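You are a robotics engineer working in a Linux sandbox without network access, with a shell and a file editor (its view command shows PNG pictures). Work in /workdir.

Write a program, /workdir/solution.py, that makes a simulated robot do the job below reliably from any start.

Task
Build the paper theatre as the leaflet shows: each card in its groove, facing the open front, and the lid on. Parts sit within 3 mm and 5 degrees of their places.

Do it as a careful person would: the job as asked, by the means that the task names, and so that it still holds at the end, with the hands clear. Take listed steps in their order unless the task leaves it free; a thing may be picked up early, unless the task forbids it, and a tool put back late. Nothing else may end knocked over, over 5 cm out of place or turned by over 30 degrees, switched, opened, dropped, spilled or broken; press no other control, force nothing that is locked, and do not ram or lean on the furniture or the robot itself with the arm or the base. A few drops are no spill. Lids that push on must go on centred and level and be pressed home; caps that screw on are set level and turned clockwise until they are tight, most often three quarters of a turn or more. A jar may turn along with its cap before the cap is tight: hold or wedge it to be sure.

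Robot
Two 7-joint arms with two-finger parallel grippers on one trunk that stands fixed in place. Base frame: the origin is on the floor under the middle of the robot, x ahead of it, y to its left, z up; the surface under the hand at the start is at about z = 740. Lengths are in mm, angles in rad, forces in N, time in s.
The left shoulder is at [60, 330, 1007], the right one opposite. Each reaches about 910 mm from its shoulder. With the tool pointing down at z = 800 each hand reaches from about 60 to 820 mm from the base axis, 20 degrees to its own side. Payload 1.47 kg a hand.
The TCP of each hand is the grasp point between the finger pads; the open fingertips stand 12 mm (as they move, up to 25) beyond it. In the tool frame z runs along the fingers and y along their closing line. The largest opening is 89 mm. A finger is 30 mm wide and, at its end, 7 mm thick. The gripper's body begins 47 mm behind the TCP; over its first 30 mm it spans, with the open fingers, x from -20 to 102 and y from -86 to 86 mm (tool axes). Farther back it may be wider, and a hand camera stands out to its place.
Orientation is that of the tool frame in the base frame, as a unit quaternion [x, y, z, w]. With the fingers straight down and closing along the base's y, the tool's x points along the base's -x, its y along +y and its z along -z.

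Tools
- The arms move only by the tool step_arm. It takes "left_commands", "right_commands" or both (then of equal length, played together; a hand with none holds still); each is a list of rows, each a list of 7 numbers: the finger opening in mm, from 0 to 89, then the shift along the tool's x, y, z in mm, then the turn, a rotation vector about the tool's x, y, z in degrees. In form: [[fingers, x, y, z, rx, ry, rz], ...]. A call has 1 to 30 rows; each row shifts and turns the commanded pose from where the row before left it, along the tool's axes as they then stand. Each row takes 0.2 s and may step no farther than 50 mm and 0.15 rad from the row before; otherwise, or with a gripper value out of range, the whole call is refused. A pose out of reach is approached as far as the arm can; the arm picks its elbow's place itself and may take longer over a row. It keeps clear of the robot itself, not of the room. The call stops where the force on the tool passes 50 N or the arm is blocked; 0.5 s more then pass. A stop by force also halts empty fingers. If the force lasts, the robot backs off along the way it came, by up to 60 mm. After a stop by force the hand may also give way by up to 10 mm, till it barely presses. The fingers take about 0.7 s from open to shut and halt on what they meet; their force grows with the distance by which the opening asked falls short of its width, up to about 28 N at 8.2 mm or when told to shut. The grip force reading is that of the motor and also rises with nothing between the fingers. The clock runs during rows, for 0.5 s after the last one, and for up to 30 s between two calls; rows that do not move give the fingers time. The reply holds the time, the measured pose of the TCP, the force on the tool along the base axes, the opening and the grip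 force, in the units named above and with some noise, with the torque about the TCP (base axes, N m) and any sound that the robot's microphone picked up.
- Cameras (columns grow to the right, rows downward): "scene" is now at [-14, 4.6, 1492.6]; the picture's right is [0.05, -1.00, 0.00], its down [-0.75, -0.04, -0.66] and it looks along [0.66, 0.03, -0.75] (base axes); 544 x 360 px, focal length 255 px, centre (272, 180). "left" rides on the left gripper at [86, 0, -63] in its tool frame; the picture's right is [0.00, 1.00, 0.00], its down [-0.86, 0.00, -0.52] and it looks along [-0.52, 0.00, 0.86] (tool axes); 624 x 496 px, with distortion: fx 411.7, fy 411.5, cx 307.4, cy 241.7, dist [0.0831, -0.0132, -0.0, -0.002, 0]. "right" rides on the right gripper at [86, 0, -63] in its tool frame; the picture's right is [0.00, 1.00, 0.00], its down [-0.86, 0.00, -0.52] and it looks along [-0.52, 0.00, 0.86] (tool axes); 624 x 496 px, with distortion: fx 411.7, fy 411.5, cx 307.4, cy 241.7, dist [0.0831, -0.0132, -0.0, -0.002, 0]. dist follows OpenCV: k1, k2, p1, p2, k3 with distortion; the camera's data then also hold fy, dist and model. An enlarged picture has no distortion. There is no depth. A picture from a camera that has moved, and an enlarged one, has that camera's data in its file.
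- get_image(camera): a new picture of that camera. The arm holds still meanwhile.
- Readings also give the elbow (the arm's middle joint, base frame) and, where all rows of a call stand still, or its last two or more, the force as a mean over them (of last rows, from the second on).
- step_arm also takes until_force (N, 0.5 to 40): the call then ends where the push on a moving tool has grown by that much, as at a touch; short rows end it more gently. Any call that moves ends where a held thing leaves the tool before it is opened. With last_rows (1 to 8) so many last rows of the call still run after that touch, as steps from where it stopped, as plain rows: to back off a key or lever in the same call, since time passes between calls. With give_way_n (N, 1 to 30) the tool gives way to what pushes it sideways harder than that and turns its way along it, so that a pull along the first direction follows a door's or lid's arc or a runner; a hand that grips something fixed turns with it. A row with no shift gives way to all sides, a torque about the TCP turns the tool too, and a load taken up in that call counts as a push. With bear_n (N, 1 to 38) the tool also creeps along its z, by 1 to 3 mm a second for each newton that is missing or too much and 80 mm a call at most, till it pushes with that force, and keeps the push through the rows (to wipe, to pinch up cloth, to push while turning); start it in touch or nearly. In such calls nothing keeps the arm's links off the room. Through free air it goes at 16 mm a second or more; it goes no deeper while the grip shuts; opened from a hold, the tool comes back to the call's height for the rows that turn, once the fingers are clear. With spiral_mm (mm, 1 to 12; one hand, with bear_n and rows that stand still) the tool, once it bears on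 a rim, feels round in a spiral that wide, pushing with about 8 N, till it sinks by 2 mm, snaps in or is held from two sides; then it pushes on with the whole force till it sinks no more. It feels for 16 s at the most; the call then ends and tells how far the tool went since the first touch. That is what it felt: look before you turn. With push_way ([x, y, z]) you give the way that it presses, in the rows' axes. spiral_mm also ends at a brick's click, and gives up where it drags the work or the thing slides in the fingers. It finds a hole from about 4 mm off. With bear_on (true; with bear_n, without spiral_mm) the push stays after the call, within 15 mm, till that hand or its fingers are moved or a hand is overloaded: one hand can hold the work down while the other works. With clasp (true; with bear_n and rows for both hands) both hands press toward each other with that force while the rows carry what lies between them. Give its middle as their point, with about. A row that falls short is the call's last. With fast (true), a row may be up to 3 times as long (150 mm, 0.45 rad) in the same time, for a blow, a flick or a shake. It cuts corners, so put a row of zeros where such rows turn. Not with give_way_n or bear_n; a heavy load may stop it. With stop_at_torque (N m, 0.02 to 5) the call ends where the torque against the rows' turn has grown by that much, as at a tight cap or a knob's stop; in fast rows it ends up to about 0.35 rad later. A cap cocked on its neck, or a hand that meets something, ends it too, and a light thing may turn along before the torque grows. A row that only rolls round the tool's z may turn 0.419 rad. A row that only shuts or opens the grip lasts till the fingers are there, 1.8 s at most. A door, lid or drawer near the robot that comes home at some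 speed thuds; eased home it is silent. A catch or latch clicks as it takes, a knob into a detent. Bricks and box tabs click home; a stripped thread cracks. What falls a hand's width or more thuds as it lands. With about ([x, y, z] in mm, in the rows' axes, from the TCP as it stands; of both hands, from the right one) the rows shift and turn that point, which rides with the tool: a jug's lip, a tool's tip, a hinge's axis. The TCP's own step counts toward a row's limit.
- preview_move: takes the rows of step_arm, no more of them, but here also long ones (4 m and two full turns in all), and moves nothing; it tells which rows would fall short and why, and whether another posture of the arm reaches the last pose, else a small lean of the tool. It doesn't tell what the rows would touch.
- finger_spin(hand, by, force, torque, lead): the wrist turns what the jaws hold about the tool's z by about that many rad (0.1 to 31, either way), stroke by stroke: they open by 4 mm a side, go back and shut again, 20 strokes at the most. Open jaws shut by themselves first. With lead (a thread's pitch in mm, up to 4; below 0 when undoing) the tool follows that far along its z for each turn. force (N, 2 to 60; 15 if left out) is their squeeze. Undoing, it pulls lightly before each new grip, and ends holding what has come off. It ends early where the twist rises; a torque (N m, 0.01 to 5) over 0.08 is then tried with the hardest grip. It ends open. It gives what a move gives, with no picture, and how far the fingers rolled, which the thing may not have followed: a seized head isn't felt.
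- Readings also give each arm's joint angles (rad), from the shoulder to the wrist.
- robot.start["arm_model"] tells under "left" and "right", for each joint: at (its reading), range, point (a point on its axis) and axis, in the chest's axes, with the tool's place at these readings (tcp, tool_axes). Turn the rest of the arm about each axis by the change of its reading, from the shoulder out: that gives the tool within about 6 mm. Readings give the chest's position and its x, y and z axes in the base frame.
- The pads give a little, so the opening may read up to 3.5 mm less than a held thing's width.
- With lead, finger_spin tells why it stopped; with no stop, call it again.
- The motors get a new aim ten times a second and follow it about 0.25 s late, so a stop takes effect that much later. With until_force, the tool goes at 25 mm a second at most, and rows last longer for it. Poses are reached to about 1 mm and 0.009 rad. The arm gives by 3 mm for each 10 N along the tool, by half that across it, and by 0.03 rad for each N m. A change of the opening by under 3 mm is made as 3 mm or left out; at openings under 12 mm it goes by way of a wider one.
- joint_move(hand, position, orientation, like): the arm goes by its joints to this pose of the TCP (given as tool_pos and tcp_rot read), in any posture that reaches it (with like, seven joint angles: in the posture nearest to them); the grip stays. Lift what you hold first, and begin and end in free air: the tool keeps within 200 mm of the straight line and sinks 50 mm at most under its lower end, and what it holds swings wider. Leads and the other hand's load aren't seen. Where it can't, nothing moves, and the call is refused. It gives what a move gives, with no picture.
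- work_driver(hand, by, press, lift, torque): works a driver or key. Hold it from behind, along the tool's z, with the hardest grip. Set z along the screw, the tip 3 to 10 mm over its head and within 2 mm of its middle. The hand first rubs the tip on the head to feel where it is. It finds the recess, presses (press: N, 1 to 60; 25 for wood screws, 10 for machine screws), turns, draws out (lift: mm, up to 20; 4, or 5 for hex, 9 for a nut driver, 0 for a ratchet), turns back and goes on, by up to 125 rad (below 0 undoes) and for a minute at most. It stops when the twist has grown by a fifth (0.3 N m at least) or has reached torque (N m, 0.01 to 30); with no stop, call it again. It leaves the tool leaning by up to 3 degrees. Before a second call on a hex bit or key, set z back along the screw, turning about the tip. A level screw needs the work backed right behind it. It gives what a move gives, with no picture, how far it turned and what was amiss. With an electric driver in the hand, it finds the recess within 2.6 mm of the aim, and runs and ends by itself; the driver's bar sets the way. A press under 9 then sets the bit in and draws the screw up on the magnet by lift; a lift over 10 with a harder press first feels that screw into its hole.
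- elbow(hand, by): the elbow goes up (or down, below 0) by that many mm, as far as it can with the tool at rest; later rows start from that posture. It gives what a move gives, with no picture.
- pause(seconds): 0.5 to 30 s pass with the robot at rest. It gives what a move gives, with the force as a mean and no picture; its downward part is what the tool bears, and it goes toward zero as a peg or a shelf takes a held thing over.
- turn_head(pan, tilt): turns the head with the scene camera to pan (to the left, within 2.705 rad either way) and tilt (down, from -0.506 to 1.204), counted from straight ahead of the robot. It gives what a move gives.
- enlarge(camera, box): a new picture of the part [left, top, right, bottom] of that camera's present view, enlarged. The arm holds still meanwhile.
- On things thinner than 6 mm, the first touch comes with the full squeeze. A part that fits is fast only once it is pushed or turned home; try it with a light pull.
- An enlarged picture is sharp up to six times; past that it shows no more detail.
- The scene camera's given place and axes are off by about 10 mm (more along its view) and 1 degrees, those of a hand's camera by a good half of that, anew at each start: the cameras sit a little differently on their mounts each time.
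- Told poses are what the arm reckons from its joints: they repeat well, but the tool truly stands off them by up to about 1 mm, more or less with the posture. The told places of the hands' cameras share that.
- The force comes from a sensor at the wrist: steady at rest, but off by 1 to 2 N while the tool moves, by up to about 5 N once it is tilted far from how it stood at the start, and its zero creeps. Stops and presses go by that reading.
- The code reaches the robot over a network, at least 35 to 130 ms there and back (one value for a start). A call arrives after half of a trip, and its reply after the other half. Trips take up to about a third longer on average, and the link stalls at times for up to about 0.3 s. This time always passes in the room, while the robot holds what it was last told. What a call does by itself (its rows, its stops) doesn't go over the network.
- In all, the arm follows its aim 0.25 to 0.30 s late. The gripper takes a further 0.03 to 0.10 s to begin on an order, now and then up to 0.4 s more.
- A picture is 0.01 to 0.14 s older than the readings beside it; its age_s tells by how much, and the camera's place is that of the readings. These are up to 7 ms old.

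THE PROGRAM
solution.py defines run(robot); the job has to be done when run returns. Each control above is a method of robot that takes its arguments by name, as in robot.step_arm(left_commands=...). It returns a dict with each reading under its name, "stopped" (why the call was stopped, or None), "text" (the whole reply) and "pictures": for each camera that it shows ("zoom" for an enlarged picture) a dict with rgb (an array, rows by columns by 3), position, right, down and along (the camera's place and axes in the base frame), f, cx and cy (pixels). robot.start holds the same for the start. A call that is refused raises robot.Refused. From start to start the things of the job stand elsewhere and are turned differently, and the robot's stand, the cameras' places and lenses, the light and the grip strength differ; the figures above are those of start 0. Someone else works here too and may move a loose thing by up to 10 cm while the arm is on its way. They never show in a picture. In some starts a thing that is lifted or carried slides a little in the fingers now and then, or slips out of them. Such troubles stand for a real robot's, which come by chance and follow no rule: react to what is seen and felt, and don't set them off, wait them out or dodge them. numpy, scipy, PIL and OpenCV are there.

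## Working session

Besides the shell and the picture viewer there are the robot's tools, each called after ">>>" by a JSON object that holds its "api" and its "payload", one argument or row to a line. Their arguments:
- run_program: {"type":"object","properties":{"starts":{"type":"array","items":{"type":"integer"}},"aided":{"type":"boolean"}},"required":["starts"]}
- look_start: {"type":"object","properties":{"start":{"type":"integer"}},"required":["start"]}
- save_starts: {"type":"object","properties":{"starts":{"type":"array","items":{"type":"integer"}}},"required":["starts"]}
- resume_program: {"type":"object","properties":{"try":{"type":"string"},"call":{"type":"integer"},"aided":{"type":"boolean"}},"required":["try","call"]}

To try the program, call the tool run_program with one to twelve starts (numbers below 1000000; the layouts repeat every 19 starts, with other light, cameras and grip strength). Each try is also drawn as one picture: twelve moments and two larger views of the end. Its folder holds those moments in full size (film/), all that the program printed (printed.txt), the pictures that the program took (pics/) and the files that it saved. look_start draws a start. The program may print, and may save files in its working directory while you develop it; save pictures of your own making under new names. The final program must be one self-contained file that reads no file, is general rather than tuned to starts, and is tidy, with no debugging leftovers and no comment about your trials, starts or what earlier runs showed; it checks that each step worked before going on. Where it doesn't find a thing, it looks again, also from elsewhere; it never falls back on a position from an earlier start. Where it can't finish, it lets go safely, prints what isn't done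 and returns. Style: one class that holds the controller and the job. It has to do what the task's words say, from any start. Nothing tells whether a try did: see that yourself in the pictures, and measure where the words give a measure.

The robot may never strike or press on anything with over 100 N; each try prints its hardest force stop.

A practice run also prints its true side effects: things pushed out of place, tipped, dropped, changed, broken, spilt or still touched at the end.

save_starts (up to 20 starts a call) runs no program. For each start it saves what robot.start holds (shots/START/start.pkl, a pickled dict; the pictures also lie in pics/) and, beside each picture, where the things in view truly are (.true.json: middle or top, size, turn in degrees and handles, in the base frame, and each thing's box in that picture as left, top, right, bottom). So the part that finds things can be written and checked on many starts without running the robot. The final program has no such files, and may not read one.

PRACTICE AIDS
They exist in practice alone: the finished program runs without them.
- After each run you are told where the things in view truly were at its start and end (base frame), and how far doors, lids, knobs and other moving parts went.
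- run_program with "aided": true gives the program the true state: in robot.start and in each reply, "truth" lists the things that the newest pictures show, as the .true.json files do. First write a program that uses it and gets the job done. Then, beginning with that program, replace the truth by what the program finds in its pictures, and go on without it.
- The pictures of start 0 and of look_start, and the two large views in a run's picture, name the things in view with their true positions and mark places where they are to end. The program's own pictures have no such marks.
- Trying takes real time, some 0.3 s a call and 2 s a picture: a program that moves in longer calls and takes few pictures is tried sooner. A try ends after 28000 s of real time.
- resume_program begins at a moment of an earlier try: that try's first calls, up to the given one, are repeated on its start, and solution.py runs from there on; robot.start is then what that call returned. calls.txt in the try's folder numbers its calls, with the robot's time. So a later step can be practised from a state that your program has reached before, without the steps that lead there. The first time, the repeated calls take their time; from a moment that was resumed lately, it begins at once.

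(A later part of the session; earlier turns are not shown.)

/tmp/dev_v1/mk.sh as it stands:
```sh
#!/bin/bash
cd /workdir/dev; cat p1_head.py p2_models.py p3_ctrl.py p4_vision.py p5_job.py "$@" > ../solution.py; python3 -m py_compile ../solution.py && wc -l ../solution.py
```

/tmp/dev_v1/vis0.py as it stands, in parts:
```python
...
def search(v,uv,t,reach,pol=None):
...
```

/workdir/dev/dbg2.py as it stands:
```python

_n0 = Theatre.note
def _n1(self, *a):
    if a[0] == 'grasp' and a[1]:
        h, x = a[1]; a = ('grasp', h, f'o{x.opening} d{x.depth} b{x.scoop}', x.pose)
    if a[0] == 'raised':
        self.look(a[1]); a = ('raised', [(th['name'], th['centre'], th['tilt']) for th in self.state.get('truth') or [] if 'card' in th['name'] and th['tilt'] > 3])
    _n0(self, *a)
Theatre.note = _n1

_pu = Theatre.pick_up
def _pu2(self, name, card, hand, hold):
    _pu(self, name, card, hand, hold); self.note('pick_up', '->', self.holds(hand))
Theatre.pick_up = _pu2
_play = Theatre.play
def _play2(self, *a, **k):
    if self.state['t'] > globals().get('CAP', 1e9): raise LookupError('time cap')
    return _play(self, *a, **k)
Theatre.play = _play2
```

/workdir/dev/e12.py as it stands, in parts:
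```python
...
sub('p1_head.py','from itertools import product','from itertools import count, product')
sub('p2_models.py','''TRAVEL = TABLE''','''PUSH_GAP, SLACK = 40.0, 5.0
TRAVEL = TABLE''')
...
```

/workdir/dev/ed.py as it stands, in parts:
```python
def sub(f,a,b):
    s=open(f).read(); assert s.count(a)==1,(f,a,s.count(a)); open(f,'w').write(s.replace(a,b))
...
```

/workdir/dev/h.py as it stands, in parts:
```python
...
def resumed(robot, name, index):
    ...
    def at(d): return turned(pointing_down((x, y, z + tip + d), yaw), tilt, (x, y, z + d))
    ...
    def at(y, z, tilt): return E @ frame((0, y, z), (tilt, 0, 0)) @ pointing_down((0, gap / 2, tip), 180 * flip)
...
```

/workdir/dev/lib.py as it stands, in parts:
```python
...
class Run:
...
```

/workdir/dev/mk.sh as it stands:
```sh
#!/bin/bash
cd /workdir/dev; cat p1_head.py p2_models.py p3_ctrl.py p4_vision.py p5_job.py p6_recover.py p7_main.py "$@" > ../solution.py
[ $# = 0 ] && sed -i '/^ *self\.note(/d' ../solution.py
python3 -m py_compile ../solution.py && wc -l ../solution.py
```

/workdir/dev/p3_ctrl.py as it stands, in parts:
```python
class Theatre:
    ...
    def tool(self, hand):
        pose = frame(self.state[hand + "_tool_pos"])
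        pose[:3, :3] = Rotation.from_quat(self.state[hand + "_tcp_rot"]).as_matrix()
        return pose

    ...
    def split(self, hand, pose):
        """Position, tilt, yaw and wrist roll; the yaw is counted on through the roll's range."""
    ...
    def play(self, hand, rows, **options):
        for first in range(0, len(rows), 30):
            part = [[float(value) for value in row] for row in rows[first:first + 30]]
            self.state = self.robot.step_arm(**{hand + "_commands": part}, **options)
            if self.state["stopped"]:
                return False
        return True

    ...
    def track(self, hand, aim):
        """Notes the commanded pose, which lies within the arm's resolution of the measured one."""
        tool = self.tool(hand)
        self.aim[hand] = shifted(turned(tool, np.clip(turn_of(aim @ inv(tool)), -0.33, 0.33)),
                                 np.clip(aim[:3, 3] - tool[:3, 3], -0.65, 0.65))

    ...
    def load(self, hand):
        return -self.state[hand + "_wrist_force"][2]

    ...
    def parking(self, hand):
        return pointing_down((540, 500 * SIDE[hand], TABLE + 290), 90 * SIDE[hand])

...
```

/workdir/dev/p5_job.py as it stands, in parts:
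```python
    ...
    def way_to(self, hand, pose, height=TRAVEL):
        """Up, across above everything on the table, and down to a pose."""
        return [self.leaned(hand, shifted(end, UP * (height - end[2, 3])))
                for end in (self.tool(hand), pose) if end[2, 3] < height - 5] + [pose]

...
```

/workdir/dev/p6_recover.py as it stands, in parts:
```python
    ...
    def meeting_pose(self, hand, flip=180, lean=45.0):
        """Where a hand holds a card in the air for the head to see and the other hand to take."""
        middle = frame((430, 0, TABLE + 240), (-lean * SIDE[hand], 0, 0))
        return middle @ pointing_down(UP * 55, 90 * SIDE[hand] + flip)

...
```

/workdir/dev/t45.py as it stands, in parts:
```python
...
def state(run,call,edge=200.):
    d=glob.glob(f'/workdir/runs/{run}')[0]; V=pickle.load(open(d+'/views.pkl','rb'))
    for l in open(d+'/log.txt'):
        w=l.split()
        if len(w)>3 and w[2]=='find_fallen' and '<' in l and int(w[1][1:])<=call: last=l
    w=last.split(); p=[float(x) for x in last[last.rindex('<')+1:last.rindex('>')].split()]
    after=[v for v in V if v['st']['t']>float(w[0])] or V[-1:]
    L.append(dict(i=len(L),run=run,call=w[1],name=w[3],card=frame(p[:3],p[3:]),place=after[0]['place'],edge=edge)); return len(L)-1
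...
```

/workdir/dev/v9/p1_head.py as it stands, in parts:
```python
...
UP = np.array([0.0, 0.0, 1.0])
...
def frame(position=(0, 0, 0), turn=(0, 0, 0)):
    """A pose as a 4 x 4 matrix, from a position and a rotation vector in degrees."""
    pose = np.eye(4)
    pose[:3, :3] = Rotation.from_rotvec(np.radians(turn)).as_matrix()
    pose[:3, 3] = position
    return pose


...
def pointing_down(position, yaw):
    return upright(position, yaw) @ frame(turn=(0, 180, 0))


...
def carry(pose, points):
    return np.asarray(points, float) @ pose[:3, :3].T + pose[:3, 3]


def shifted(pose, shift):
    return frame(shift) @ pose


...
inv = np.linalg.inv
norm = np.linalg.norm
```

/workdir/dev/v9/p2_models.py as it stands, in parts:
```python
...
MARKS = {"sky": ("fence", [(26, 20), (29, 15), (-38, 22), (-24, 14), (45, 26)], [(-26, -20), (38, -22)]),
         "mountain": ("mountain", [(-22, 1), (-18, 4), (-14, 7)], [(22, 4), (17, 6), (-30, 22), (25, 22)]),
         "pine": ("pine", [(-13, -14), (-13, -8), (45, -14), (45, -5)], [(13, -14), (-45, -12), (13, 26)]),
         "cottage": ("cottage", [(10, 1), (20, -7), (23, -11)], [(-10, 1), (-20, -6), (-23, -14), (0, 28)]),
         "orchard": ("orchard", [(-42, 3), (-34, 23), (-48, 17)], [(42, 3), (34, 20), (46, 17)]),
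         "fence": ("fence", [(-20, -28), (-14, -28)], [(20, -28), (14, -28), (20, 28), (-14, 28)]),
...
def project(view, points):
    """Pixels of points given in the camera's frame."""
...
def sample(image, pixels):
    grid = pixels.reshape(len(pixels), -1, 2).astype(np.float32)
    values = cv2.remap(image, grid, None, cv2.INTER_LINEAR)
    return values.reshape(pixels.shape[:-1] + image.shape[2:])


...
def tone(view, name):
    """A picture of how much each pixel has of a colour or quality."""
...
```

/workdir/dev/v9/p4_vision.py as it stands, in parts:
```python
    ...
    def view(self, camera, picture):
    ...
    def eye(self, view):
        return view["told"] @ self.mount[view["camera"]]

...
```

View /workdir/dev/m.png

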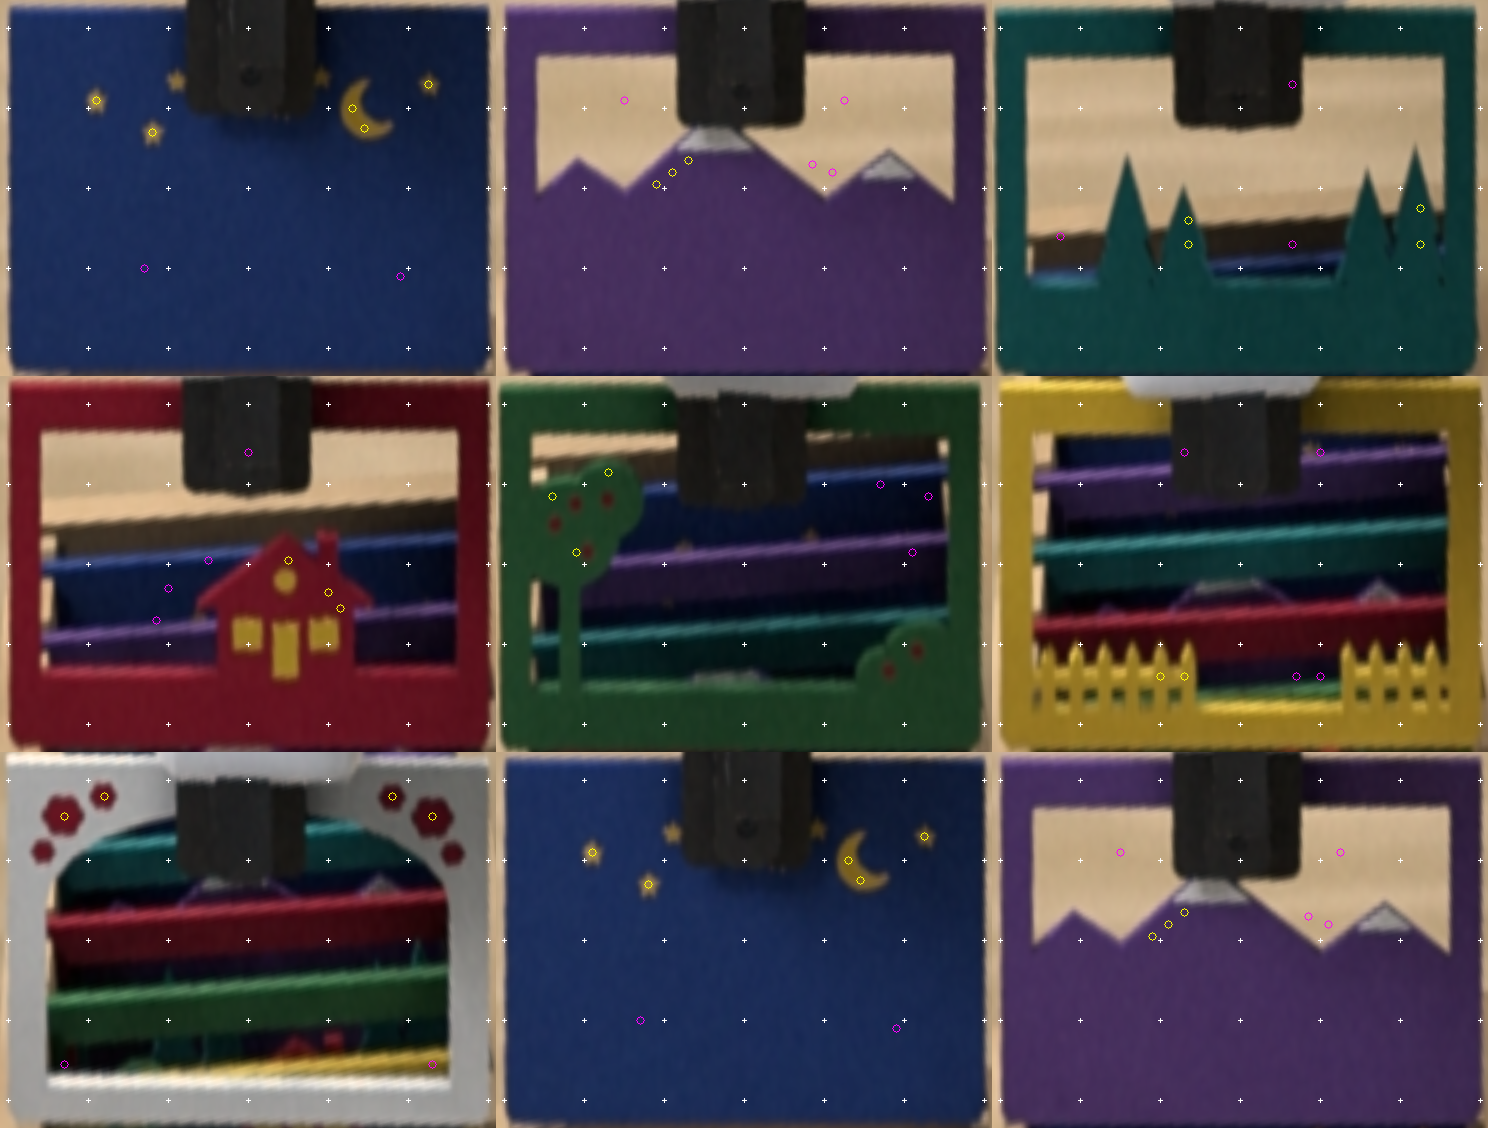

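```bash
cd /workdir/dev; cat > t51.py <<'E'
from lib import *
import re,os
if not os.path.exists('faces.pkl'):
    D=[]
    for f in sorted(glob.glob('/workdir/runs/0[4-9]*/log.txt')):
        L=open(f).read().splitlines(); r=None
        for k,l in enumerate(L):
            w=l.split()
            if len(w)>4 and w[2]=='faces':
                loc=[m for m in L[max(k-8,0):k] if f':scene {w[3]} ->' in m][-2:]
                if len(loc)<2: continue
                r=r or Run(f.split('/')[-2]); vs=[]
                for m in loc:
                    i=int(re.search(r'view(\d+)',m).group(1)); p=[float(x) for x in re.search(r'<([^>]*)>',m).group(1).split()]
                    if r.t.gains['scene'] is None: r([j for j,v in enumerate(r.log) if v['hand']=='scene'][0])
                    v=r(i); v.pop('rgb'); v['image']=v['image'].astype(np.float16); vs.append((v,inv(r.t.eye(v))@frame(p[:3],p[3:])))
                win=max((float(a),tuple(map(int,b.split()))) for a,b in re.findall(r'\[(-?\d\.\d\d) \[([^\]]*)\]',l))[1]
                D.append((w[3],f.split('/')[-2]+w[1],vs,win))
    pickle.dump(D,open('faces.pkl','wb'))
D=pickle.load(open('faces.pkl','rb'))
NEW=dict(MARKS)
NEW['cottage']=("fence",[(0,-17),(19,-17),(9,-17),(9,-23),(9,-4)],[(-19,-17),(-9,-19),(19,17),(-9,19)])
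NEW['orchard']=("orchard",[(-30,14),(-33,8),(-33,20),(48,-26),(37,-27)],[(30,14),(33,8),(30,-13),(33,-8),(-30,-14),(-33,-8)])
for label,M in (('old',MARKS),('new',NEW)):
  res={}
  for name,tag,vs,win in D:
    colour,having,lacking=M[name]; R=[]
    for v,pose in vs:
        v=dict(v,image=v['image'].astype(np.float32),tones={})
        for turn in ((0,0,0),(180,0,0),(0,180,0),(0,0,180)):
            local=pose@frame(turn=turn)
            if local[:3,1]@local[:3,3]>0:
                s=[sample(tone(v,colour),project(v,carry(local,np.insert(m,1,0,1)))).mean() for m in (having,lacking)]
                R.append((s[0]-s[1],turn))
    a=[s for s,t in R if t==win]; b=[s for s,t in R if t!=win]
    res.setdefault(name,[]).append((round(float(max(a)-max(b)),2),tag[:3]+tag[9:]))
  for n in res:
    if label=='old' or n in('cottage','orchard'): print(label,n,len(res[n]),sorted(res[n])[:6])
E
python3 t51.py
```

```text
old mountain 25 [(0.99, '080344#186'), (1.0, '041144#30'), (1.0, '047141#128'), (1.0, '049162#107'), (1.0, '049163#106'), (1.0, '049165#105')]
old sky 42 [(0.18, '080348#683'), (0.21, '049167#133'), (0.21, '086353#319'), (0.22, '086370#209'), (0.23, '045161#27'), (0.25, '067339#115')]
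old pine 21 [(0.62, '070350#234'), (1.08, '049162#166'), (1.08, '050170#194'), (1.08, '050172#133'), (1.08, '070352#154'), (1.08, '074347#151')]
old arch 28 [(0.47, '063444#208'), (0.49, '070343#593'), (0.73, '080354#374'), (0.74, '074347#474'), (0.75, '085365#604'), (0.77, '086369#526')]
old orchard 29 [(0.02, '086369#266'), (0.33, '080346#267'), (0.62, '080347#341'), (0.65, '049163#192'), (0.65, '085357#320'), (0.65, '086372#204')]
old fence 39 [(1.0, '085356#508'), (1.2, '085368#251'), (1.22, '074354#480'), (1.24, '079351#235'), (1.24, '079354#766'), (1.25, '049163#260')]
old cottage 30 [(0.08, '080355#207'), (0.16, '049165#183'), (0.22, '049164#141'), (0.37, '079347#464'), (0.57, '070347#237'), (0.59, '070351#219')]
new orchard 29 [(-1.15, '086369#266'), (0.72, '085357#320'), (0.78, '080359#383'), (0.95, '050168#271'), (0.95, '080346#267'), (0.99, '074346#337')]
new cottage 30 [(0.79, '070351#257'), (0.8, '070351#219'), (0.8, '073351#10'), (0.81, '070351#160'), (0.81, '070351#236'), (0.82, '070351#198')]
```

```bash
cd /workdir/dev; python3 - <<'E'
from ed import *
sub('p2_models.py','''"cottage": ("cottage", [(10, 1), (20, -7), (23, -11)], [(-10, 1), (-20, -6), (-23, -14), (0, 28)]),''','''"cottage": ("fence", [(0, -17), (19, -17), (9, -17), (9, -23), (9, -4)], [(-19, -17), (-9, -19), (19, 17)]),''')
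sub('p2_models.py','''"orchard": ("orchard", [(-42, 3), (-34, 23), (-48, 17)], [(42, 3), (34, 20), (46, 17)]),''','''"orchard": ("orchard", [(-30, 14), (-33, 8), (-33, 20), (48, -26), (37, -27)],
                     [(30, 14), (33, 8), (30, -13), (33, -8), (-30, -14), (-33, -8)]),''')
E
python3 t51.py | grep old; cat h.py x22.py x26.py; ls ../runs/086_start370/film
```

```text
old mountain 25 [(0.99, '080344#186'), (1.0, '041144#30'), (1.0, '047141#128'), (1.0, '049162#107'), (1.0, '049163#106'), (1.0, '049165#105')]
old sky 42 [(0.18, '080348#683'), (0.21, '049167#133'), (0.21, '086353#319'), (0.22, '086370#209'), (0.23, '045161#27'), (0.25, '067339#115')]
old pine 21 [(0.62, '070350#234'), (1.08, '049162#166'), (1.08, '050170#194'), (1.08, '050172#133'), (1.08, '070352#154'), (1.08, '074347#151')]
old arch 28 [(0.47, '063444#208'), (0.49, '070343#593'), (0.73, '080354#374'), (0.74, '074347#474'), (0.75, '085365#604'), (0.77, '086369#526')]
old orchard 29 [(-1.15, '086369#266'), (0.72, '085357#320'), (0.78, '080359#383'), (0.95, '050168#271'), (0.95, '080346#267'), (0.99, '074346#337')]
old fence 39 [(1.0, '085356#508'), (1.2, '085368#251'), (1.22, '074354#480'), (1.24, '079351#235'), (1.24, '079354#766'), (1.25, '049163#260')]
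old cottage 30 [(0.79, '070351#257'), (0.8, '070351#219'), (0.8, '073351#10'), (0.81, '070351#160'), (0.81, '070351#236'), (0.82, '070351#198')]

import glob
def resumed(robot, name, index):
    d = sorted(glob.glob(f'/workdir/runs/{name}*'))[-1]
    l = pickle.load(open(d + '/views.pkl', 'rb'))[index]
    st = dict(robot.start)
    if 'arm_model' not in st: st['arm_model'] = pickle.load(open('/workdir/shots/0/start.pkl', 'rb'))['arm_model']
    robot.start = st
    t = Theatre(robot); t.mount = dict(l['mount']); t.place = dict(l['place'])
    t.opening = {h: (0.0 if st[h + '_finger_gap'] < 4 else round(st[h + '_finger_gap'])) for h in SIDE}
    t.overview = t.look('scene')
    return t
def true(t, name):
    for th in t.state.get('truth', []) or []:
        if name in th['name']: return {k: th[k] for k in ('centre', 'yaw', 'tilt', 'foot_top_z') if k in th}
def touch(t, h, x, y, yaw, op, force=3, tilt=(0, 0, 0), z=740, down=6):
    t.opening[h] = op
    tip = 25 - 0.0021 * (op - 15) ** 2
    def at(d): return turned(pointing_down((x, y, z + tip + d), yaw), tilt, (x, y, z + d))
    t.travel(h, at(12 + 0.3 * norm(tilt)))
    t.move(h, at(-down), step=1.5, until=3)
    if force: t.play(h, t.still(h, 5), bear_n=force)
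    t.note('touch', op, t.tool(h), t.state[h + '_wrist_force']); t.track(h, t.tool(h))
def up(t, h, name=None):
    t.track(h, t.tool(h)); t.move(h, shifted(t.tool(h), UP * 60))
    if name: t.zoom(t.tool(h)[:3, 3] - UP * 80, 500); t.note(name, true(t, name))
def slide(t, h, shift, force, step=10, parts=2):
    for i in range(parts):
        o = {'bear_n': force} if force else {}
        t.play(h, t.rows(h, [shifted(t.aim[h], np.array(shift) / parts)], step), **o)
        t.aim[h] = shifted(t.aim[h], np.array(shift) / parts); t.track(h, t.aim[h])
        t.note('  slid', t.tool(h)[:3, 3], t.state[h + '_wrist_force'])
def scoop(t, h, near, yaw, L, flip, push, gap=40.0, t0=3.0, t1=20.0, over=0.2, floor=740.0, step=4, shots=()):
    """near: middle of the near edge; yaw: frame whose +y is the push direction."""
    t.opening[h] = gap
    tip = 25 - 0.0021 * (gap - 15) ** 2
    E = upright((*near, floor), yaw)
    def at(y, z, tilt): return E @ frame((0, y, z), (tilt, 0, 0)) @ pointing_down((0, gap / 2, tip), 180 * flip)
    t.travel(h, at(-8, 12, t0))
    t.move(h, at(-8, -6, t0), step=1.5, until=3)
    t.play(h, t.still(h, 5), bear_n=1.5); t.track(h, t.tool(h))
    P = lambda: carry(inv(E) @ t.tool(h), (0, gap / 2 * (1 if flip else -1), tip))
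    t.note('down', P(), t.state[h + '_wrist_force'])
    z0 = P()[2]
    t.play(h, t.rows(h, [at(push, P()[2], t0)], 3), bear_n=1.5); t.track(h, t.tool(h))
    t.note(' push', P(), t.state[h + '_wrist_force']); z0 = P()[2]
    y0 = P()[1]
    way = []
    for a in np.radians(np.arange(2, 41, 2)):
        way.append(at(y0 + L * (1 - np.cos(a)) + over * L * np.sin(a), z0 + L * np.sin(a), t0 + (t1 - t0) * min(a / 0.5, 1)))
    t.move(h, *way, step=step); t.note('arc', P(), t.state[h + '_wrist_force'])
    t.zoom(carry(E, (0, y0 + 45, 40)), 300); t.look(h)
    a = np.radians(90 - t1); y1 = y0 + L + over * L * 0.4
    t.move(h, at(y1 - (L - 20) * np.cos(a) - 10, z0 + (L - 20) * np.sin(a), t1), step=4); t.note('up', P(), t.state[h + '_wrist_force'])
    t.zoom(carry(E, (0, y0 + 45, 40)), 300); t.look(h)
    t.grip(h, 0.0); t.note('shut', t.state[h + '_wrist_force'])
    t.move(h, shifted(t.tool(h), UP * 40), step=10)
    t.zoom(carry(E, (0, y0 + 45, 40)), 300); t.look(h)
def push(t, h, card, edge, length, radius=None, op=60.0, force=6, step=8, floor=740.0, pitch=2.0):
    """card: flat frame (x width, y toward top); edge: 0..3 quarter turns of the push direction from +x."""
    half = (60, 45)[edge % 2]; t.opening[h] = op; tip = 25 - 0.0021 * (op - 15) ** 2
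    F = card @ frame(turn=(0, 0, 90 * edge))
    def moved(s): return F @ (frame((s, 0, 0)) if radius is None or s < 0 else frame((0, radius, 0), (0, 0, np.degrees(s / radius))) @ frame((0, -radius, 0)))
    holds = [frame((-half, 0, 0), (0, pitch, 0)) @ pointing_down((-15, 0, tip), f) for f in (0, 180)]
    hold = min(holds, key=lambda q: max(abs(t.split(h, moved(s) @ q)[1]) for s in (0, length)))
    start = moved(-7) @ hold
    t.travel(h, shifted(start, UP * 12)); t.move(h, shifted(start, UP * -6), step=1.5, until=3)
    t.play(h, t.still(h, 4), bear_n=force); t.track(h, t.tool(h)); dz = t.aim[h][2, 3] - start[2, 3]
    t.note('down', dz, t.state[h + '_wrist_force'])
    t.play(h, t.rows(h, [shifted(moved(s) @ hold, UP * dz) for s in np.linspace(0, length, int(length / step) + 1)], step + 4) + t.still(h), bear_n=force)
    t.note('pushed', t.state[h + '_wrist_force'], inv(moved(length) @ hold) @ t.tool(h)); t.track(h, t.tool(h))
    t.move(h, t.aim[h] @ frame((0, 0, -3)), shifted(t.aim[h], UP * 120))
    t.look(h)
    return moved(length) @ frame(turn=(0, 0, -90 * edge))
def stock(t, start, name):
    import json
    tr = {}
    for c in ('scene', 'left', 'right'):
        for th in json.load(open(f'/workdir/shots/{start % 19}/pics/000_{c}.true.json'))['things']: tr[th['name'].replace(' card', '').replace('theatre ', '')] = th
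    for b, names in STANDS.items():
        n = [n for n in names if n in tr][0]; t.place.setdefault(b, upright((*tr[n]['centre'][:2], TABLE), tr[n]['yaw']) @ frame((-names[n][0], -names[n][1], 0)))
    t.place.setdefault('lid', upright((*tr['lid']['centre'][:2], 758), tr['lid']['yaw']))
    t.waiting = ORDER[ORDER.index(name):]
    for n in ORDER[:ORDER.index(name)]: t.models["case"]["boxes"].append(carry(t.seat(n), [-CARD, CARD]))

def _resume(robot, run, index, name, last=None):
    t = resumed(robot, run, index)
    t.waiting = ORDER[ORDER.index(name):]
    for n in ORDER[:ORDER.index(name)]: t.models["case"]["boxes"].append(carry(t.seat(n), [-CARD, CARD]))
    take = t.take_card
    def once(n):
        t.take_card = take
        if last: t.last_seen = np.array([*last, TABLE])
        raise RuntimeError('resumed')
    t.take_card = once
    try: t.install_card(name)
    except LookupError as e: print('FAILED', e)
    return t
def _run(robot):
    t = resumed(robot, '080_start358', 180); h = 'left'; t.opening[h] = 18.0
    inward = t.tool(h)[:3, 2] * (1, 1, 0); inward /= norm(inward)
    print(t.grip(h, 0.0))
    t.move(h, shifted(t.aim[h], 9 * UP + 2 * inward), step=3); print(t.state['left_finger_gap'], t.state['left_wrist_force'])
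    for i in range(N):
        t.move(h, shifted(t.aim[h], 12 * (UP + inward / 4)), step=3); t.zoom((620,-120,780),300); print(t.state['left_finger_gap'], t.state['left_wrist_force'], [(x['centre'], x['tilt']) for x in t.state.get('truth') or [] if 'fence' in x['name']])
N = 8
00_0s.png
01_25s.png
02_46s.png
03_92s.png
04_123s.png
05_160s.png
06_239s.png
07_328s.png
08_442s.png
09_614s.png
10_763s.png
11_925s.png
```

View /workdir/runs/086_start370/film.png

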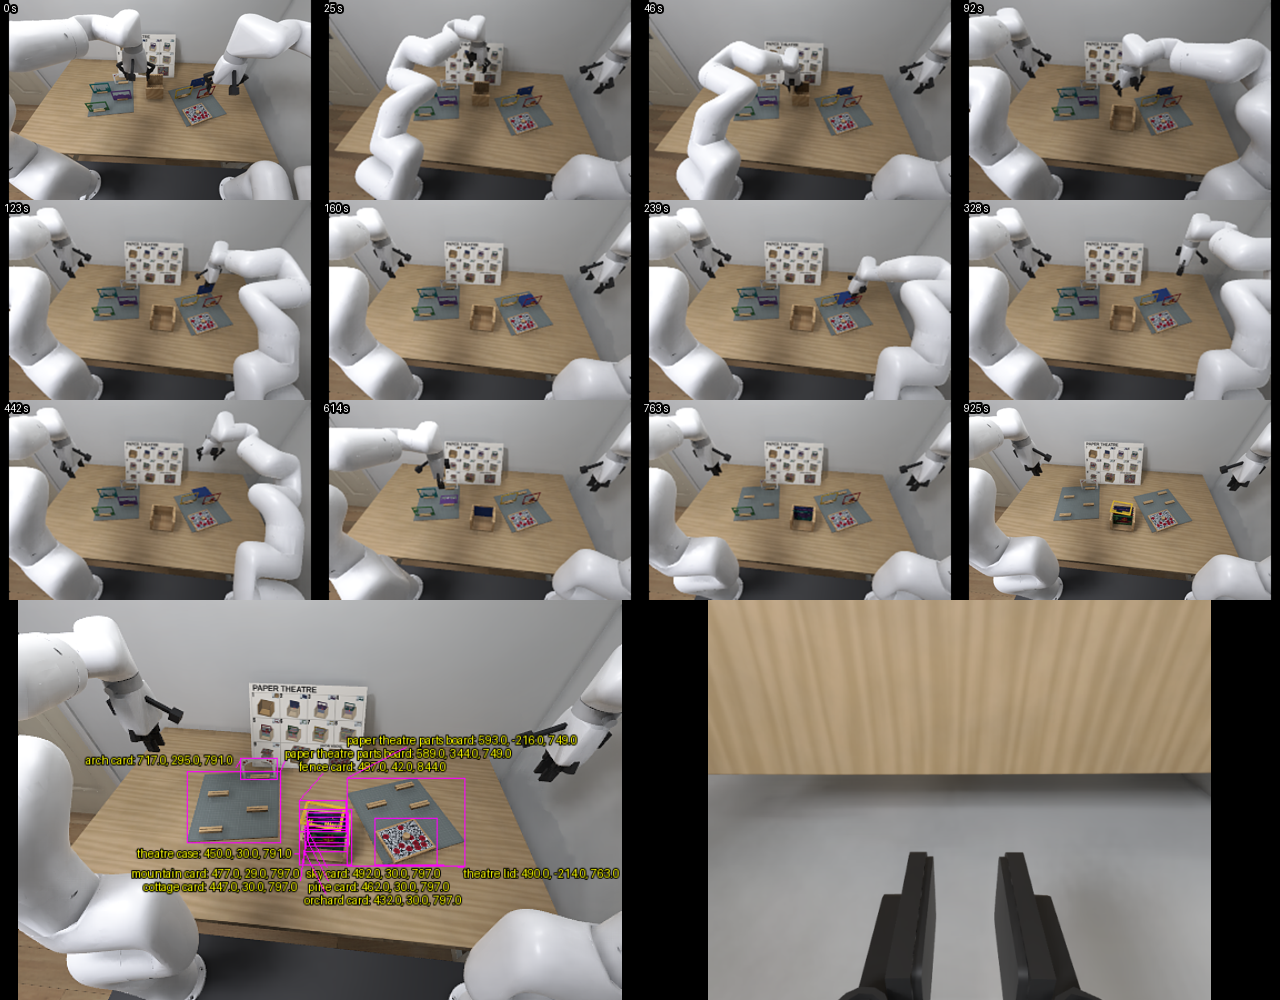

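```bash
cd /workdir/dev; cat > x27.py <<'E'
def _run(robot):
    t = resumed(robot, '086_start370', -1); h = 'right'
    J = lambda: print(np.round(t.tool(h)[:3, 3]), np.round(t.tool(h)[:3, 2], 2), t.state['right_joint angles'], t.state['right_finger_gap'], t.state['stopped'])
    J()
    rows = t.rows(h, t.way_to(h, t.meeting_pose(h, 0)), 40.0); print(len(rows))
    print(t.robot.preview_move(right_commands=np.array(rows[:30]).tolist())['text'][:600])
    for i in range(0, len(rows), 4):
        t.play(h, rows[i:i + 4]); J()
    print(t.state['text'][:700])
    t.track(h, t.tool(h))
    for pose in (t.parking(h), t.meeting_pose(h, 0), pointing_down((520, -200, 1030), -90)):
        for like in ({'like': [-0.25, 0.15, -0.1, 1.75, 0.0, 1.25, -1.9]}, {}):
            try:
                t.state = t.robot.joint_move(hand=h, position=pose[:3, 3].tolist(), orientation=Rotation.from_matrix(pose[:3, :3]).as_quat().tolist(), **like); J(); return
            except t.robot.Refused as e: print('refused', like, e)
E
./mk.sh debug.py dbg2.py h.py x27.py
```

```text
1939 ../solution.py
```

>>> {"api": "resume_program", "payload": {
  "try": "086_start370",
  "call": 404,
  "aided": true
}}

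```text
start 370: the program ran to its end; ended at 914 s after 15 calls; force stops 0; side effects: theatre fence is still touched; picture: runs/087_start370/film.png
truly, at the start (base frame, mm): theatre case middle [650.0, 60.0, 791.0], turned 3.0 degrees; sky card middle [702.0, -240.0, 791.0], turned -68.0 degrees; mountain card middle [561.0, 268.0, 791.0], turned -80.0 degrees; pine card middle [615.0, 419.0, 791.0], turned -80.0 degrees; cottage card middle [616.0, -280.0, 791.0], turned -68.0 degrees; orchard card middle [463.0, 392.0, 791.0], turned -80.0 degrees; fence card middle [606.0, -133.0, 791.0], turned -68.0 degrees; arch card middle [717.0, 295.0, 791.0], turned -80.0 degrees; theatre lid middle [468.0, -212.0, 763.0], turned -64.0 degrees; paper theatre parts board middle [571.0, -217.0, 749.0], turned -68.0 degrees; paper theatre parts board middle [589.0, 344.0, 749.0], turned -80.0 degrees
truly, at the end (base frame, mm): theatre case middle [450.0, 30.0, 791.0], turned -90.0 degrees; sky card middle [492.0, 30.0, 797.0], turned -90.0 degrees; mountain card middle [477.0, 29.0, 797.0], turned -90.0 degrees; pine card middle [462.0, 30.0, 797.0], turned -90.0 degrees; cottage card middle [447.0, 30.0, 797.0], turned -90.0 degrees; orchard card middle [432.0, 30.0, 797.0], turned -90.0 degrees; fence card middle [436.0, 22.0, 1005.0], turned 84.0 degrees; arch card middle [717.0, 295.0, 791.0], turned -80.0 degrees; theatre lid middle [490.0, -214.0, 763.0], turned -63.0 degrees; paper theatre parts board middle [589.0, 344.0, 749.0], turned -80.0 degrees; paper theatre parts board middle [593.0, -216.0, 749.0], turned -67.0 degrees
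[ 508.  -95. 1020.] [ 0.72  0.25 -0.65] [0.602, -0.091, 0.141, 2.18, 2.206, -0.379, -0.415] 1.6 None
27
right hand would fall short: row 27 (row 27: joint 6, 7 at its end (1 is at the shoulder); short by 2.0 mm and 0.07 rad; another posture of the arm reaches the last pose)
[ 497.  -87. 1020.] [ 0.63  0.32 -0.71] [0.829, -0.068, -0.241, 2.023, 2.906, -0.417, -1.581] 1.6 None
[ 485.  -79. 1020.] [ 0.53  0.39 -0.75] [1.81, -0.12, -1.246, 1.96, 3.06, -0.508, -2.169] 1.6 None
[ 473.  -70. 1019.] [ 0.42  0.46 -0.78] [2.147, -0.394, -1.384, 1.941, 2.676, -0.621, -2.234] 1.6 None
[ 462.  -61. 1018.] [ 0.31  0.54 -0.78] [2.265, -0.646, -1.351, 1.918, 2.48, -0.749, -2.492] 1.6 None
[ 450.  -53. 1019.] [ 0.2   0.6  -0.77] [2.365, -0.908, -1.271, 1.901, 2.3, -0.902, -2.758] 1.6 None
[ 439.  -45. 1019.] [ 0.09  0.66 -0.74] [2.489, -1.225, -1.138, 1.89, 2.096, -1.11, -3.021] 1.6 None
[ 432.  -40. 1018.] [ 0.02  0.7  -0.71] [2.854, -1.778, -0.735, 1.927, 1.628, -1.648, -3.06] 1.6 None
t: 913.4
left_tool_pos: [540.7, 499.8, 1030.0]
left_tcp_rot: [-0.706, 0.708, 0.0, 0.001]
left_wrist_force: [-0.1, 0.2, -0.1]
left_torque: [-0.04, -0.01, 0.01]
left_finger_gap: 20.0
left_gripper_force: 0.0
left_joint angles: [-0.197, 0.105, -0.15, 1.737, 0.016, 1.3, -1.925]
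left_elbow: [139.1, 354.0, 1292.9]
right_tool_pos: [432.0, -39.7, 1018.0]
right_tcp_rot: [0.68, 0.628, 0.265, -0.27]
right_wrist_force: [0.5, 0.4, 0.2]
right_torque: [-0.08, 0.06, 0.09]
right_finger_gap: 1.6
right_gripper_force: 23.3
right_joint angles: [2.854, -1.778, -0.735, 1.927, 1.628, -1.648, -3.06]
right_elbow: [353.1, -380.0, 984.9]
right hand out of reach, approached as far as the arm can: row 3 (row 3: joint 6, 7
refused {'like': [-0.25, 0.15, -0.1, 1.75, 0.0, 1.25, -1.9]} it found no way there; nothing moved
refused {} it found no way there; nothing moved
refused {'like': [-0.25, 0.15, -0.1, 1.75, 0.0, 1.25, -1.9]} it found no way there; nothing moved
refused {} it found no way there; nothing moved
refused {'like': [-0.25, 0.15, -0.1, 1.75, 0.0, 1.25, -1.9]} it found no way there; nothing moved
refused {} it found no way there; nothing moved
```

```bash
cd /workdir/dev; cat > x27.py <<'E'
def _run(robot):
    t = resumed(robot, '086_start370', -1); h = 'right'
    J = lambda *a: print(*a, np.round(t.tool(h)[:3, 3]), np.round(t.tool(h)[:3, 2], 2), t.state['right_joint angles'], t.state['right_finger_gap'], t.state['stopped'], t.state['t'])
    def jm(pose, like=[-0.25, 0.15, -0.1, 1.75, 0.0, 1.25, -1.9]):
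        try:
            t.state = t.robot.joint_move(hand=h, position=pose[:3, 3].tolist(), orientation=Rotation.from_matrix(pose[:3, :3]).as_quat().tolist(), like=like); t.track(h, pose); J('jm'); return True
        except t.robot.Refused as e: print('refused', np.round(pose[:3, 3]), e)
    J(); q0 = t.state['right_joint angles']; p0 = t.tool(h)
    jm(t.parking(h))
    jm(p0, q0)
    rows = t.rows(h, t.way_to(h, t.meeting_pose(h, 0)), 40.0)
    t.play(h, rows); J('stuck?'); t.track(h, t.tool(h))
    if jm(t.parking(h)): return
    t.state = t.robot.elbow(hand=h, by=300); J('elbow'); t.track(h, t.tool(h))
    if jm(t.parking(h)): return
    t.play(h, t.rows(h, [t.parking(h)], 40.0)); J('rows'); t.track(h, t.tool(h))
    if jm(t.parking(h)): return
E
./mk.sh debug.py dbg2.py h.py x27.py
```

```text
1941 ../solution.py
```

>>> {"api": "resume_program", "payload": {
  "try": "086_start370",
  "call": 404,
  "aided": true
}}

```text
start 370: the program ran to its end; ended at 912 s after 9 calls; force stops 0; side effects: theatre fence is still touched; picture: runs/088_start370/film.png
truly, at the start (base frame, mm): theatre case middle [650.0, 60.0, 791.0], turned 3.0 degrees; sky card middle [702.0, -240.0, 791.0], turned -68.0 degrees; mountain card middle [561.0, 268.0, 791.0], turned -80.0 degrees; pine card middle [615.0, 419.0, 791.0], turned -80.0 degrees; cottage card middle [616.0, -280.0, 791.0], turned -68.0 degrees; orchard card middle [463.0, 392.0, 791.0], turned -80.0 degrees; fence card middle [606.0, -133.0, 791.0], turned -68.0 degrees; arch card middle [717.0, 295.0, 791.0], turned -80.0 degrees; theatre lid middle [468.0, -212.0, 763.0], turned -64.0 degrees; paper theatre parts board middle [571.0, -217.0, 749.0], turned -68.0 degrees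; paper theatre parts board middle [589.0, 344.0, 749.0], turned -80.0 degrees
truly, at the end (base frame, mm): theatre case middle [450.0, 30.0, 791.0], turned -90.0 degrees; sky card middle [492.0, 30.0, 797.0], turned -90.0 degrees; mountain card middle [477.0, 29.0, 797.0], turned -90.0 degrees; pine card middle [462.0, 30.0, 797.0], turned -90.0 degrees; cottage card middle [447.0, 30.0, 797.0], turned -90.0 degrees; orchard card middle [432.0, 30.0, 797.0], turned -90.0 degrees; fence card middle [436.0, 12.0, 1005.0], turned 84.0 degrees; arch card middle [717.0, 295.0, 791.0], turned -80.0 degrees; theatre lid middle [490.0, -214.0, 763.0], turned -63.0 degrees; paper theatre parts board middle [589.0, 344.0, 749.0], turned -80.0 degrees; paper theatre parts board middle [593.0, -216.0, 749.0], turned -67.0 degrees
[ 508.  -95. 1020.] [ 0.72  0.25 -0.65] [0.602, -0.091, 0.141, 2.18, 2.206, -0.379, -0.415] 1.6 None 903.1
refused [ 540. -500. 1030.] it found no way there; nothing moved
jm [ 508.  -95. 1020.] [ 0.72  0.25 -0.65] [0.602, -0.091, 0.141, 2.18, 2.204, -0.379, -0.414] 1.6 None 904.5
stuck? [ 432.  -40. 1019.] [ 0.02  0.7  -0.72] [2.859, -1.777, -0.731, 1.923, 1.628, -1.655, -3.06] 1.6 None 910.5
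refused [ 540. -500. 1030.] it found no way there; nothing moved
elbow [ 432.  -41. 1019.] [ 0.02  0.7  -0.72] [2.857, -1.775, -0.731, 1.923, 1.628, -1.653, -3.058] 1.6 None 911.5
refused [ 540. -500. 1030.] it found no way there; nothing moved
rows [ 433.  -50. 1019.] [ 0.02  0.69 -0.73] [2.829, -1.758, -0.745, 1.923, 1.656, -1.653, -3.065] 1.6 None 912.3
refused [ 540. -500. 1030.] it found no way there; nothing moved
```

```bash
cd /workdir/dev; cat > x27.py <<'E'
def _run(robot):
    t = resumed(robot, '086_start370', -1); h = 'right'
    J = lambda *a: print(*a, np.round(t.tool(h)[:3, 3]), np.round(t.tool(h)[:3, 2], 2), t.state['right_joint angles'], t.state['right_finger_gap'], t.state['stopped'], t.state['t'])
    N = [-0.25, 0.15, -0.1, 1.75, 0.0, 1.25, -1.9]
    def jm(pose, like=N, tag=''):
        try:
            t.state = t.robot.joint_move(hand=h, position=pose[:3, 3].tolist(), orientation=Rotation.from_matrix(pose[:3, :3]).as_quat().tolist(), like=list(like)); t.track(h, pose); J('jm', tag); return True
        except t.robot.Refused as e: print('refused', tag, e)
    for state in (0, 1):
        J(); q0 = t.state['right_joint angles']; p0 = t.tool(h); at = p0[:3, 3]
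        C = dict(same=p0, meet=t.meeting_pose(h, 0), meet2=t.meeting_pose(h, 180), down=pointing_down(at, -90), down180=pointing_down(at, 180), down_low=pointing_down((*at[:2], 940), 180),
                 park_low=shifted(t.parking(h), UP * -90), mid=pointing_down((520, -300, 960), 180), far=shifted(p0, (120, 0, 0)))
        for k, pose in C.items():
            if jm(pose, N[:6] + [q0[6]], k):
                if not jm(p0, q0, 'back'): break
        if not state:
            t.play(h, t.rows(h, t.way_to(h, t.meeting_pose(h, 0)), 40.0)[:30]); t.track(h, t.tool(h))
E
./mk.sh debug.py dbg2.py h.py x27.py
```

```text
1941 ../solution.py
```

>>> {"api": "resume_program", "payload": {
  "try": "086_start370",
  "call": 404,
  "aided": true
}}

```text
start 370: the program ran to its end; ended at 910 s after 20 calls; force stops 0; side effects: theatre fence is still touched; picture: runs/089_start370/film.png
truly, at the start (base frame, mm): theatre case middle [650.0, 60.0, 791.0], turned 3.0 degrees; sky card middle [702.0, -240.0, 791.0], turned -68.0 degrees; mountain card middle [561.0, 268.0, 791.0], turned -80.0 degrees; pine card middle [615.0, 419.0, 791.0], turned -80.0 degrees; cottage card middle [616.0, -280.0, 791.0], turned -68.0 degrees; orchard card middle [463.0, 392.0, 791.0], turned -80.0 degrees; fence card middle [606.0, -133.0, 791.0], turned -68.0 degrees; arch card middle [717.0, 295.0, 791.0], turned -80.0 degrees; theatre lid middle [468.0, -212.0, 763.0], turned -64.0 degrees; paper theatre parts board middle [571.0, -217.0, 749.0], turned -68.0 degrees; paper theatre parts board middle [589.0, 344.0, 749.0], turned -80.0 degrees
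truly, at the end (base frame, mm): theatre case middle [450.0, 30.0, 791.0], turned -90.0 degrees; sky card middle [492.0, 30.0, 797.0], turned -90.0 degrees; mountain card middle [477.0, 29.0, 797.0], turned -90.0 degrees; pine card middle [462.0, 30.0, 797.0], turned -90.0 degrees; cottage card middle [447.0, 30.0, 797.0], turned -90.0 degrees; orchard card middle [432.0, 30.0, 797.0], turned -90.0 degrees; fence card middle [435.0, 22.0, 1006.0], turned 84.0 degrees; arch card middle [717.0, 295.0, 791.0], turned -80.0 degrees; theatre lid middle [490.0, -214.0, 763.0], turned -63.0 degrees; paper theatre parts board middle [589.0, 344.0, 749.0], turned -80.0 degrees; paper theatre parts board middle [593.0, -216.0, 749.0], turned -67.0 degrees
[ 508.  -95. 1020.] [ 0.72  0.25 -0.65] [0.602, -0.091, 0.141, 2.18, 2.206, -0.379, -0.415] 1.6 None 903.1
refused same it found no way there; nothing moved
refused meet it found no way there; nothing moved
refused meet2 it found no way there; nothing moved
refused down it found no way there; nothing moved
refused down180 it found no way there; nothing moved
refused down_low it found no way there; nothing moved
refused park_low it found no way there; nothing moved
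refused mid it found no way there; nothing moved
refused far it found no way there; nothing moved
[ 432.  -40. 1018.] [ 0.02  0.7  -0.71] [2.857, -1.78, -0.73, 1.927, 1.627, -1.651, -3.06] 1.6 None 910.1
refused same it found no way there; nothing moved
refused meet it found no way there; nothing moved
refused meet2 it found no way there; nothing moved
refused down it found no way there; nothing moved
refused down180 it found no way there; nothing moved
refused down_low it found no way there; nothing moved
refused park_low it found no way there; nothing moved
refused mid it found no way there; nothing moved
refused far it found no way there; nothing moved
```

```bash
cd /workdir/dev; cat > st3.py <<'E'
import glob,re,sys
import numpy as np
rows=[]
for f in sorted(glob.glob('/workdir/runs/0*/log.txt')):
    if f.split('/')[-2][:3] not in sys.argv[1:]: continue
    last={}; cur=None
    for l in open(f):
        w=l.split()
        if len(w)<4: continue
        if w[2]=='next_stroke' and w[4]!='None':
            a,b=[np.array([float(x) for x in s.split()[:3]]) for s in re.findall(r'<([^>]*)>',l.split('->')[1])]
            cur=dict(k='D' if w[5]=='0.00' else 'P',a=a,b=b,F=None,tag=f.split('/')[-2][:3]+'_'+f.split('/')[-2][-3:]+w[1],before=dict(last),seen=0)
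        elif w[2]=='dragged' and cur: cur['F']=' '.join(w[3:])
        elif w[2]=='locate' and w[5]=='set':
            p=np.array([float(x) for x in re.search(r'<([^>]*)>',l).group(1).split()]); last[w[4]]=p
            if cur and cur['F'] and w[4] in cur['before']:
                d=p-cur['before'][w[4]]; on=np.abs(cur['a'][:2]-p[:2]).max()<145
                if on or np.linalg.norm(d[:2])>4: rows.append((cur['k'],on,round(np.linalg.norm(d[:2])),round(d[5]),round(np.linalg.norm(cur['b']-cur['a'])),cur['F'],w[4],cur['tag']))
                if w[4]=='small': cur=None
for r in sorted(rows): print(*r)
E
python3 st3.py 085 086 | awk '$3>2 || $5>50'; python3 st3.py 085 086 | wc -l
```

```text
D False 6 0 48 [2.50 0.40 8.70] small 086_353#194
D True 0 0 60 [-2.40 1.00 6.10] small 085_367#85
D True 0 0 78 [0.40 0.30 -0.10] small 085_360#170
D True 2 0 60 [-1.60 1.70 13.50] small 085_356#404
D True 3 0 30 [-0.60 0.10 0.40] big 085_364#654
D True 9 1 12 [-3.60 -1.40 6.90] small 086_370#124
D True 12 0 18 [-1.20 -0.50 4.60] small 086_370#158
D True 12 1 24 [-3.70 2.10 7.30] small 085_367#102
D True 20 1 24 [-4.00 -1.60 7.30] small 086_370#107
D True 22 0 18 [-4.10 1.70 6.70] small 086_370#141
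P False 20 0 125 [0.20 -4.80 10.10] small 086_353#211
P False 24 0 125 [0.70 -5.20 10.70] small 086_353#230
P False 35 -9 95 [0.20 0.00 0.10] big 085_364#487
P False 41 -9 125 [2.40 -2.10 9.20] big 086_369#384
P True 0 0 53 [1.50 1.60 5.70] small 085_360#187
P True 0 0 101 [0.50 -2.50 8.70] big 086_368#127
P True 2 0 53 [0.80 1.60 6.40] big 085_364#601
P True 2 0 89 [1.00 -0.80 2.60] big 086_371#145
P True 3 0 17 [-3.70 -1.40 7.30] small 086_370#176
P True 3 1 17 [-4.40 0.70 7.00] small 085_367#152
P True 4 -1 17 [-1.00 3.90 5.40] big 086_364#560
P True 4 0 35 [-1.10 0.10 7.00] big 085_368#122
P True 5 -1 35 [-0.50 -2.30 7.30] big 086_361#182
P True 7 2 17 [-0.10 -1.10 3.90] big 086_364#946
P True 8 -2 95 [1.20 4.40 8.40] big 085_364#635
P True 10 2 17 [0.30 -2.50 4.30] big 086_364#978
P True 11 -3 47 [0.20 -1.40 7.00] big 086_368#144
P True 22 -2 119 [2.30 1.60 7.30] big 085_364#449
56
```

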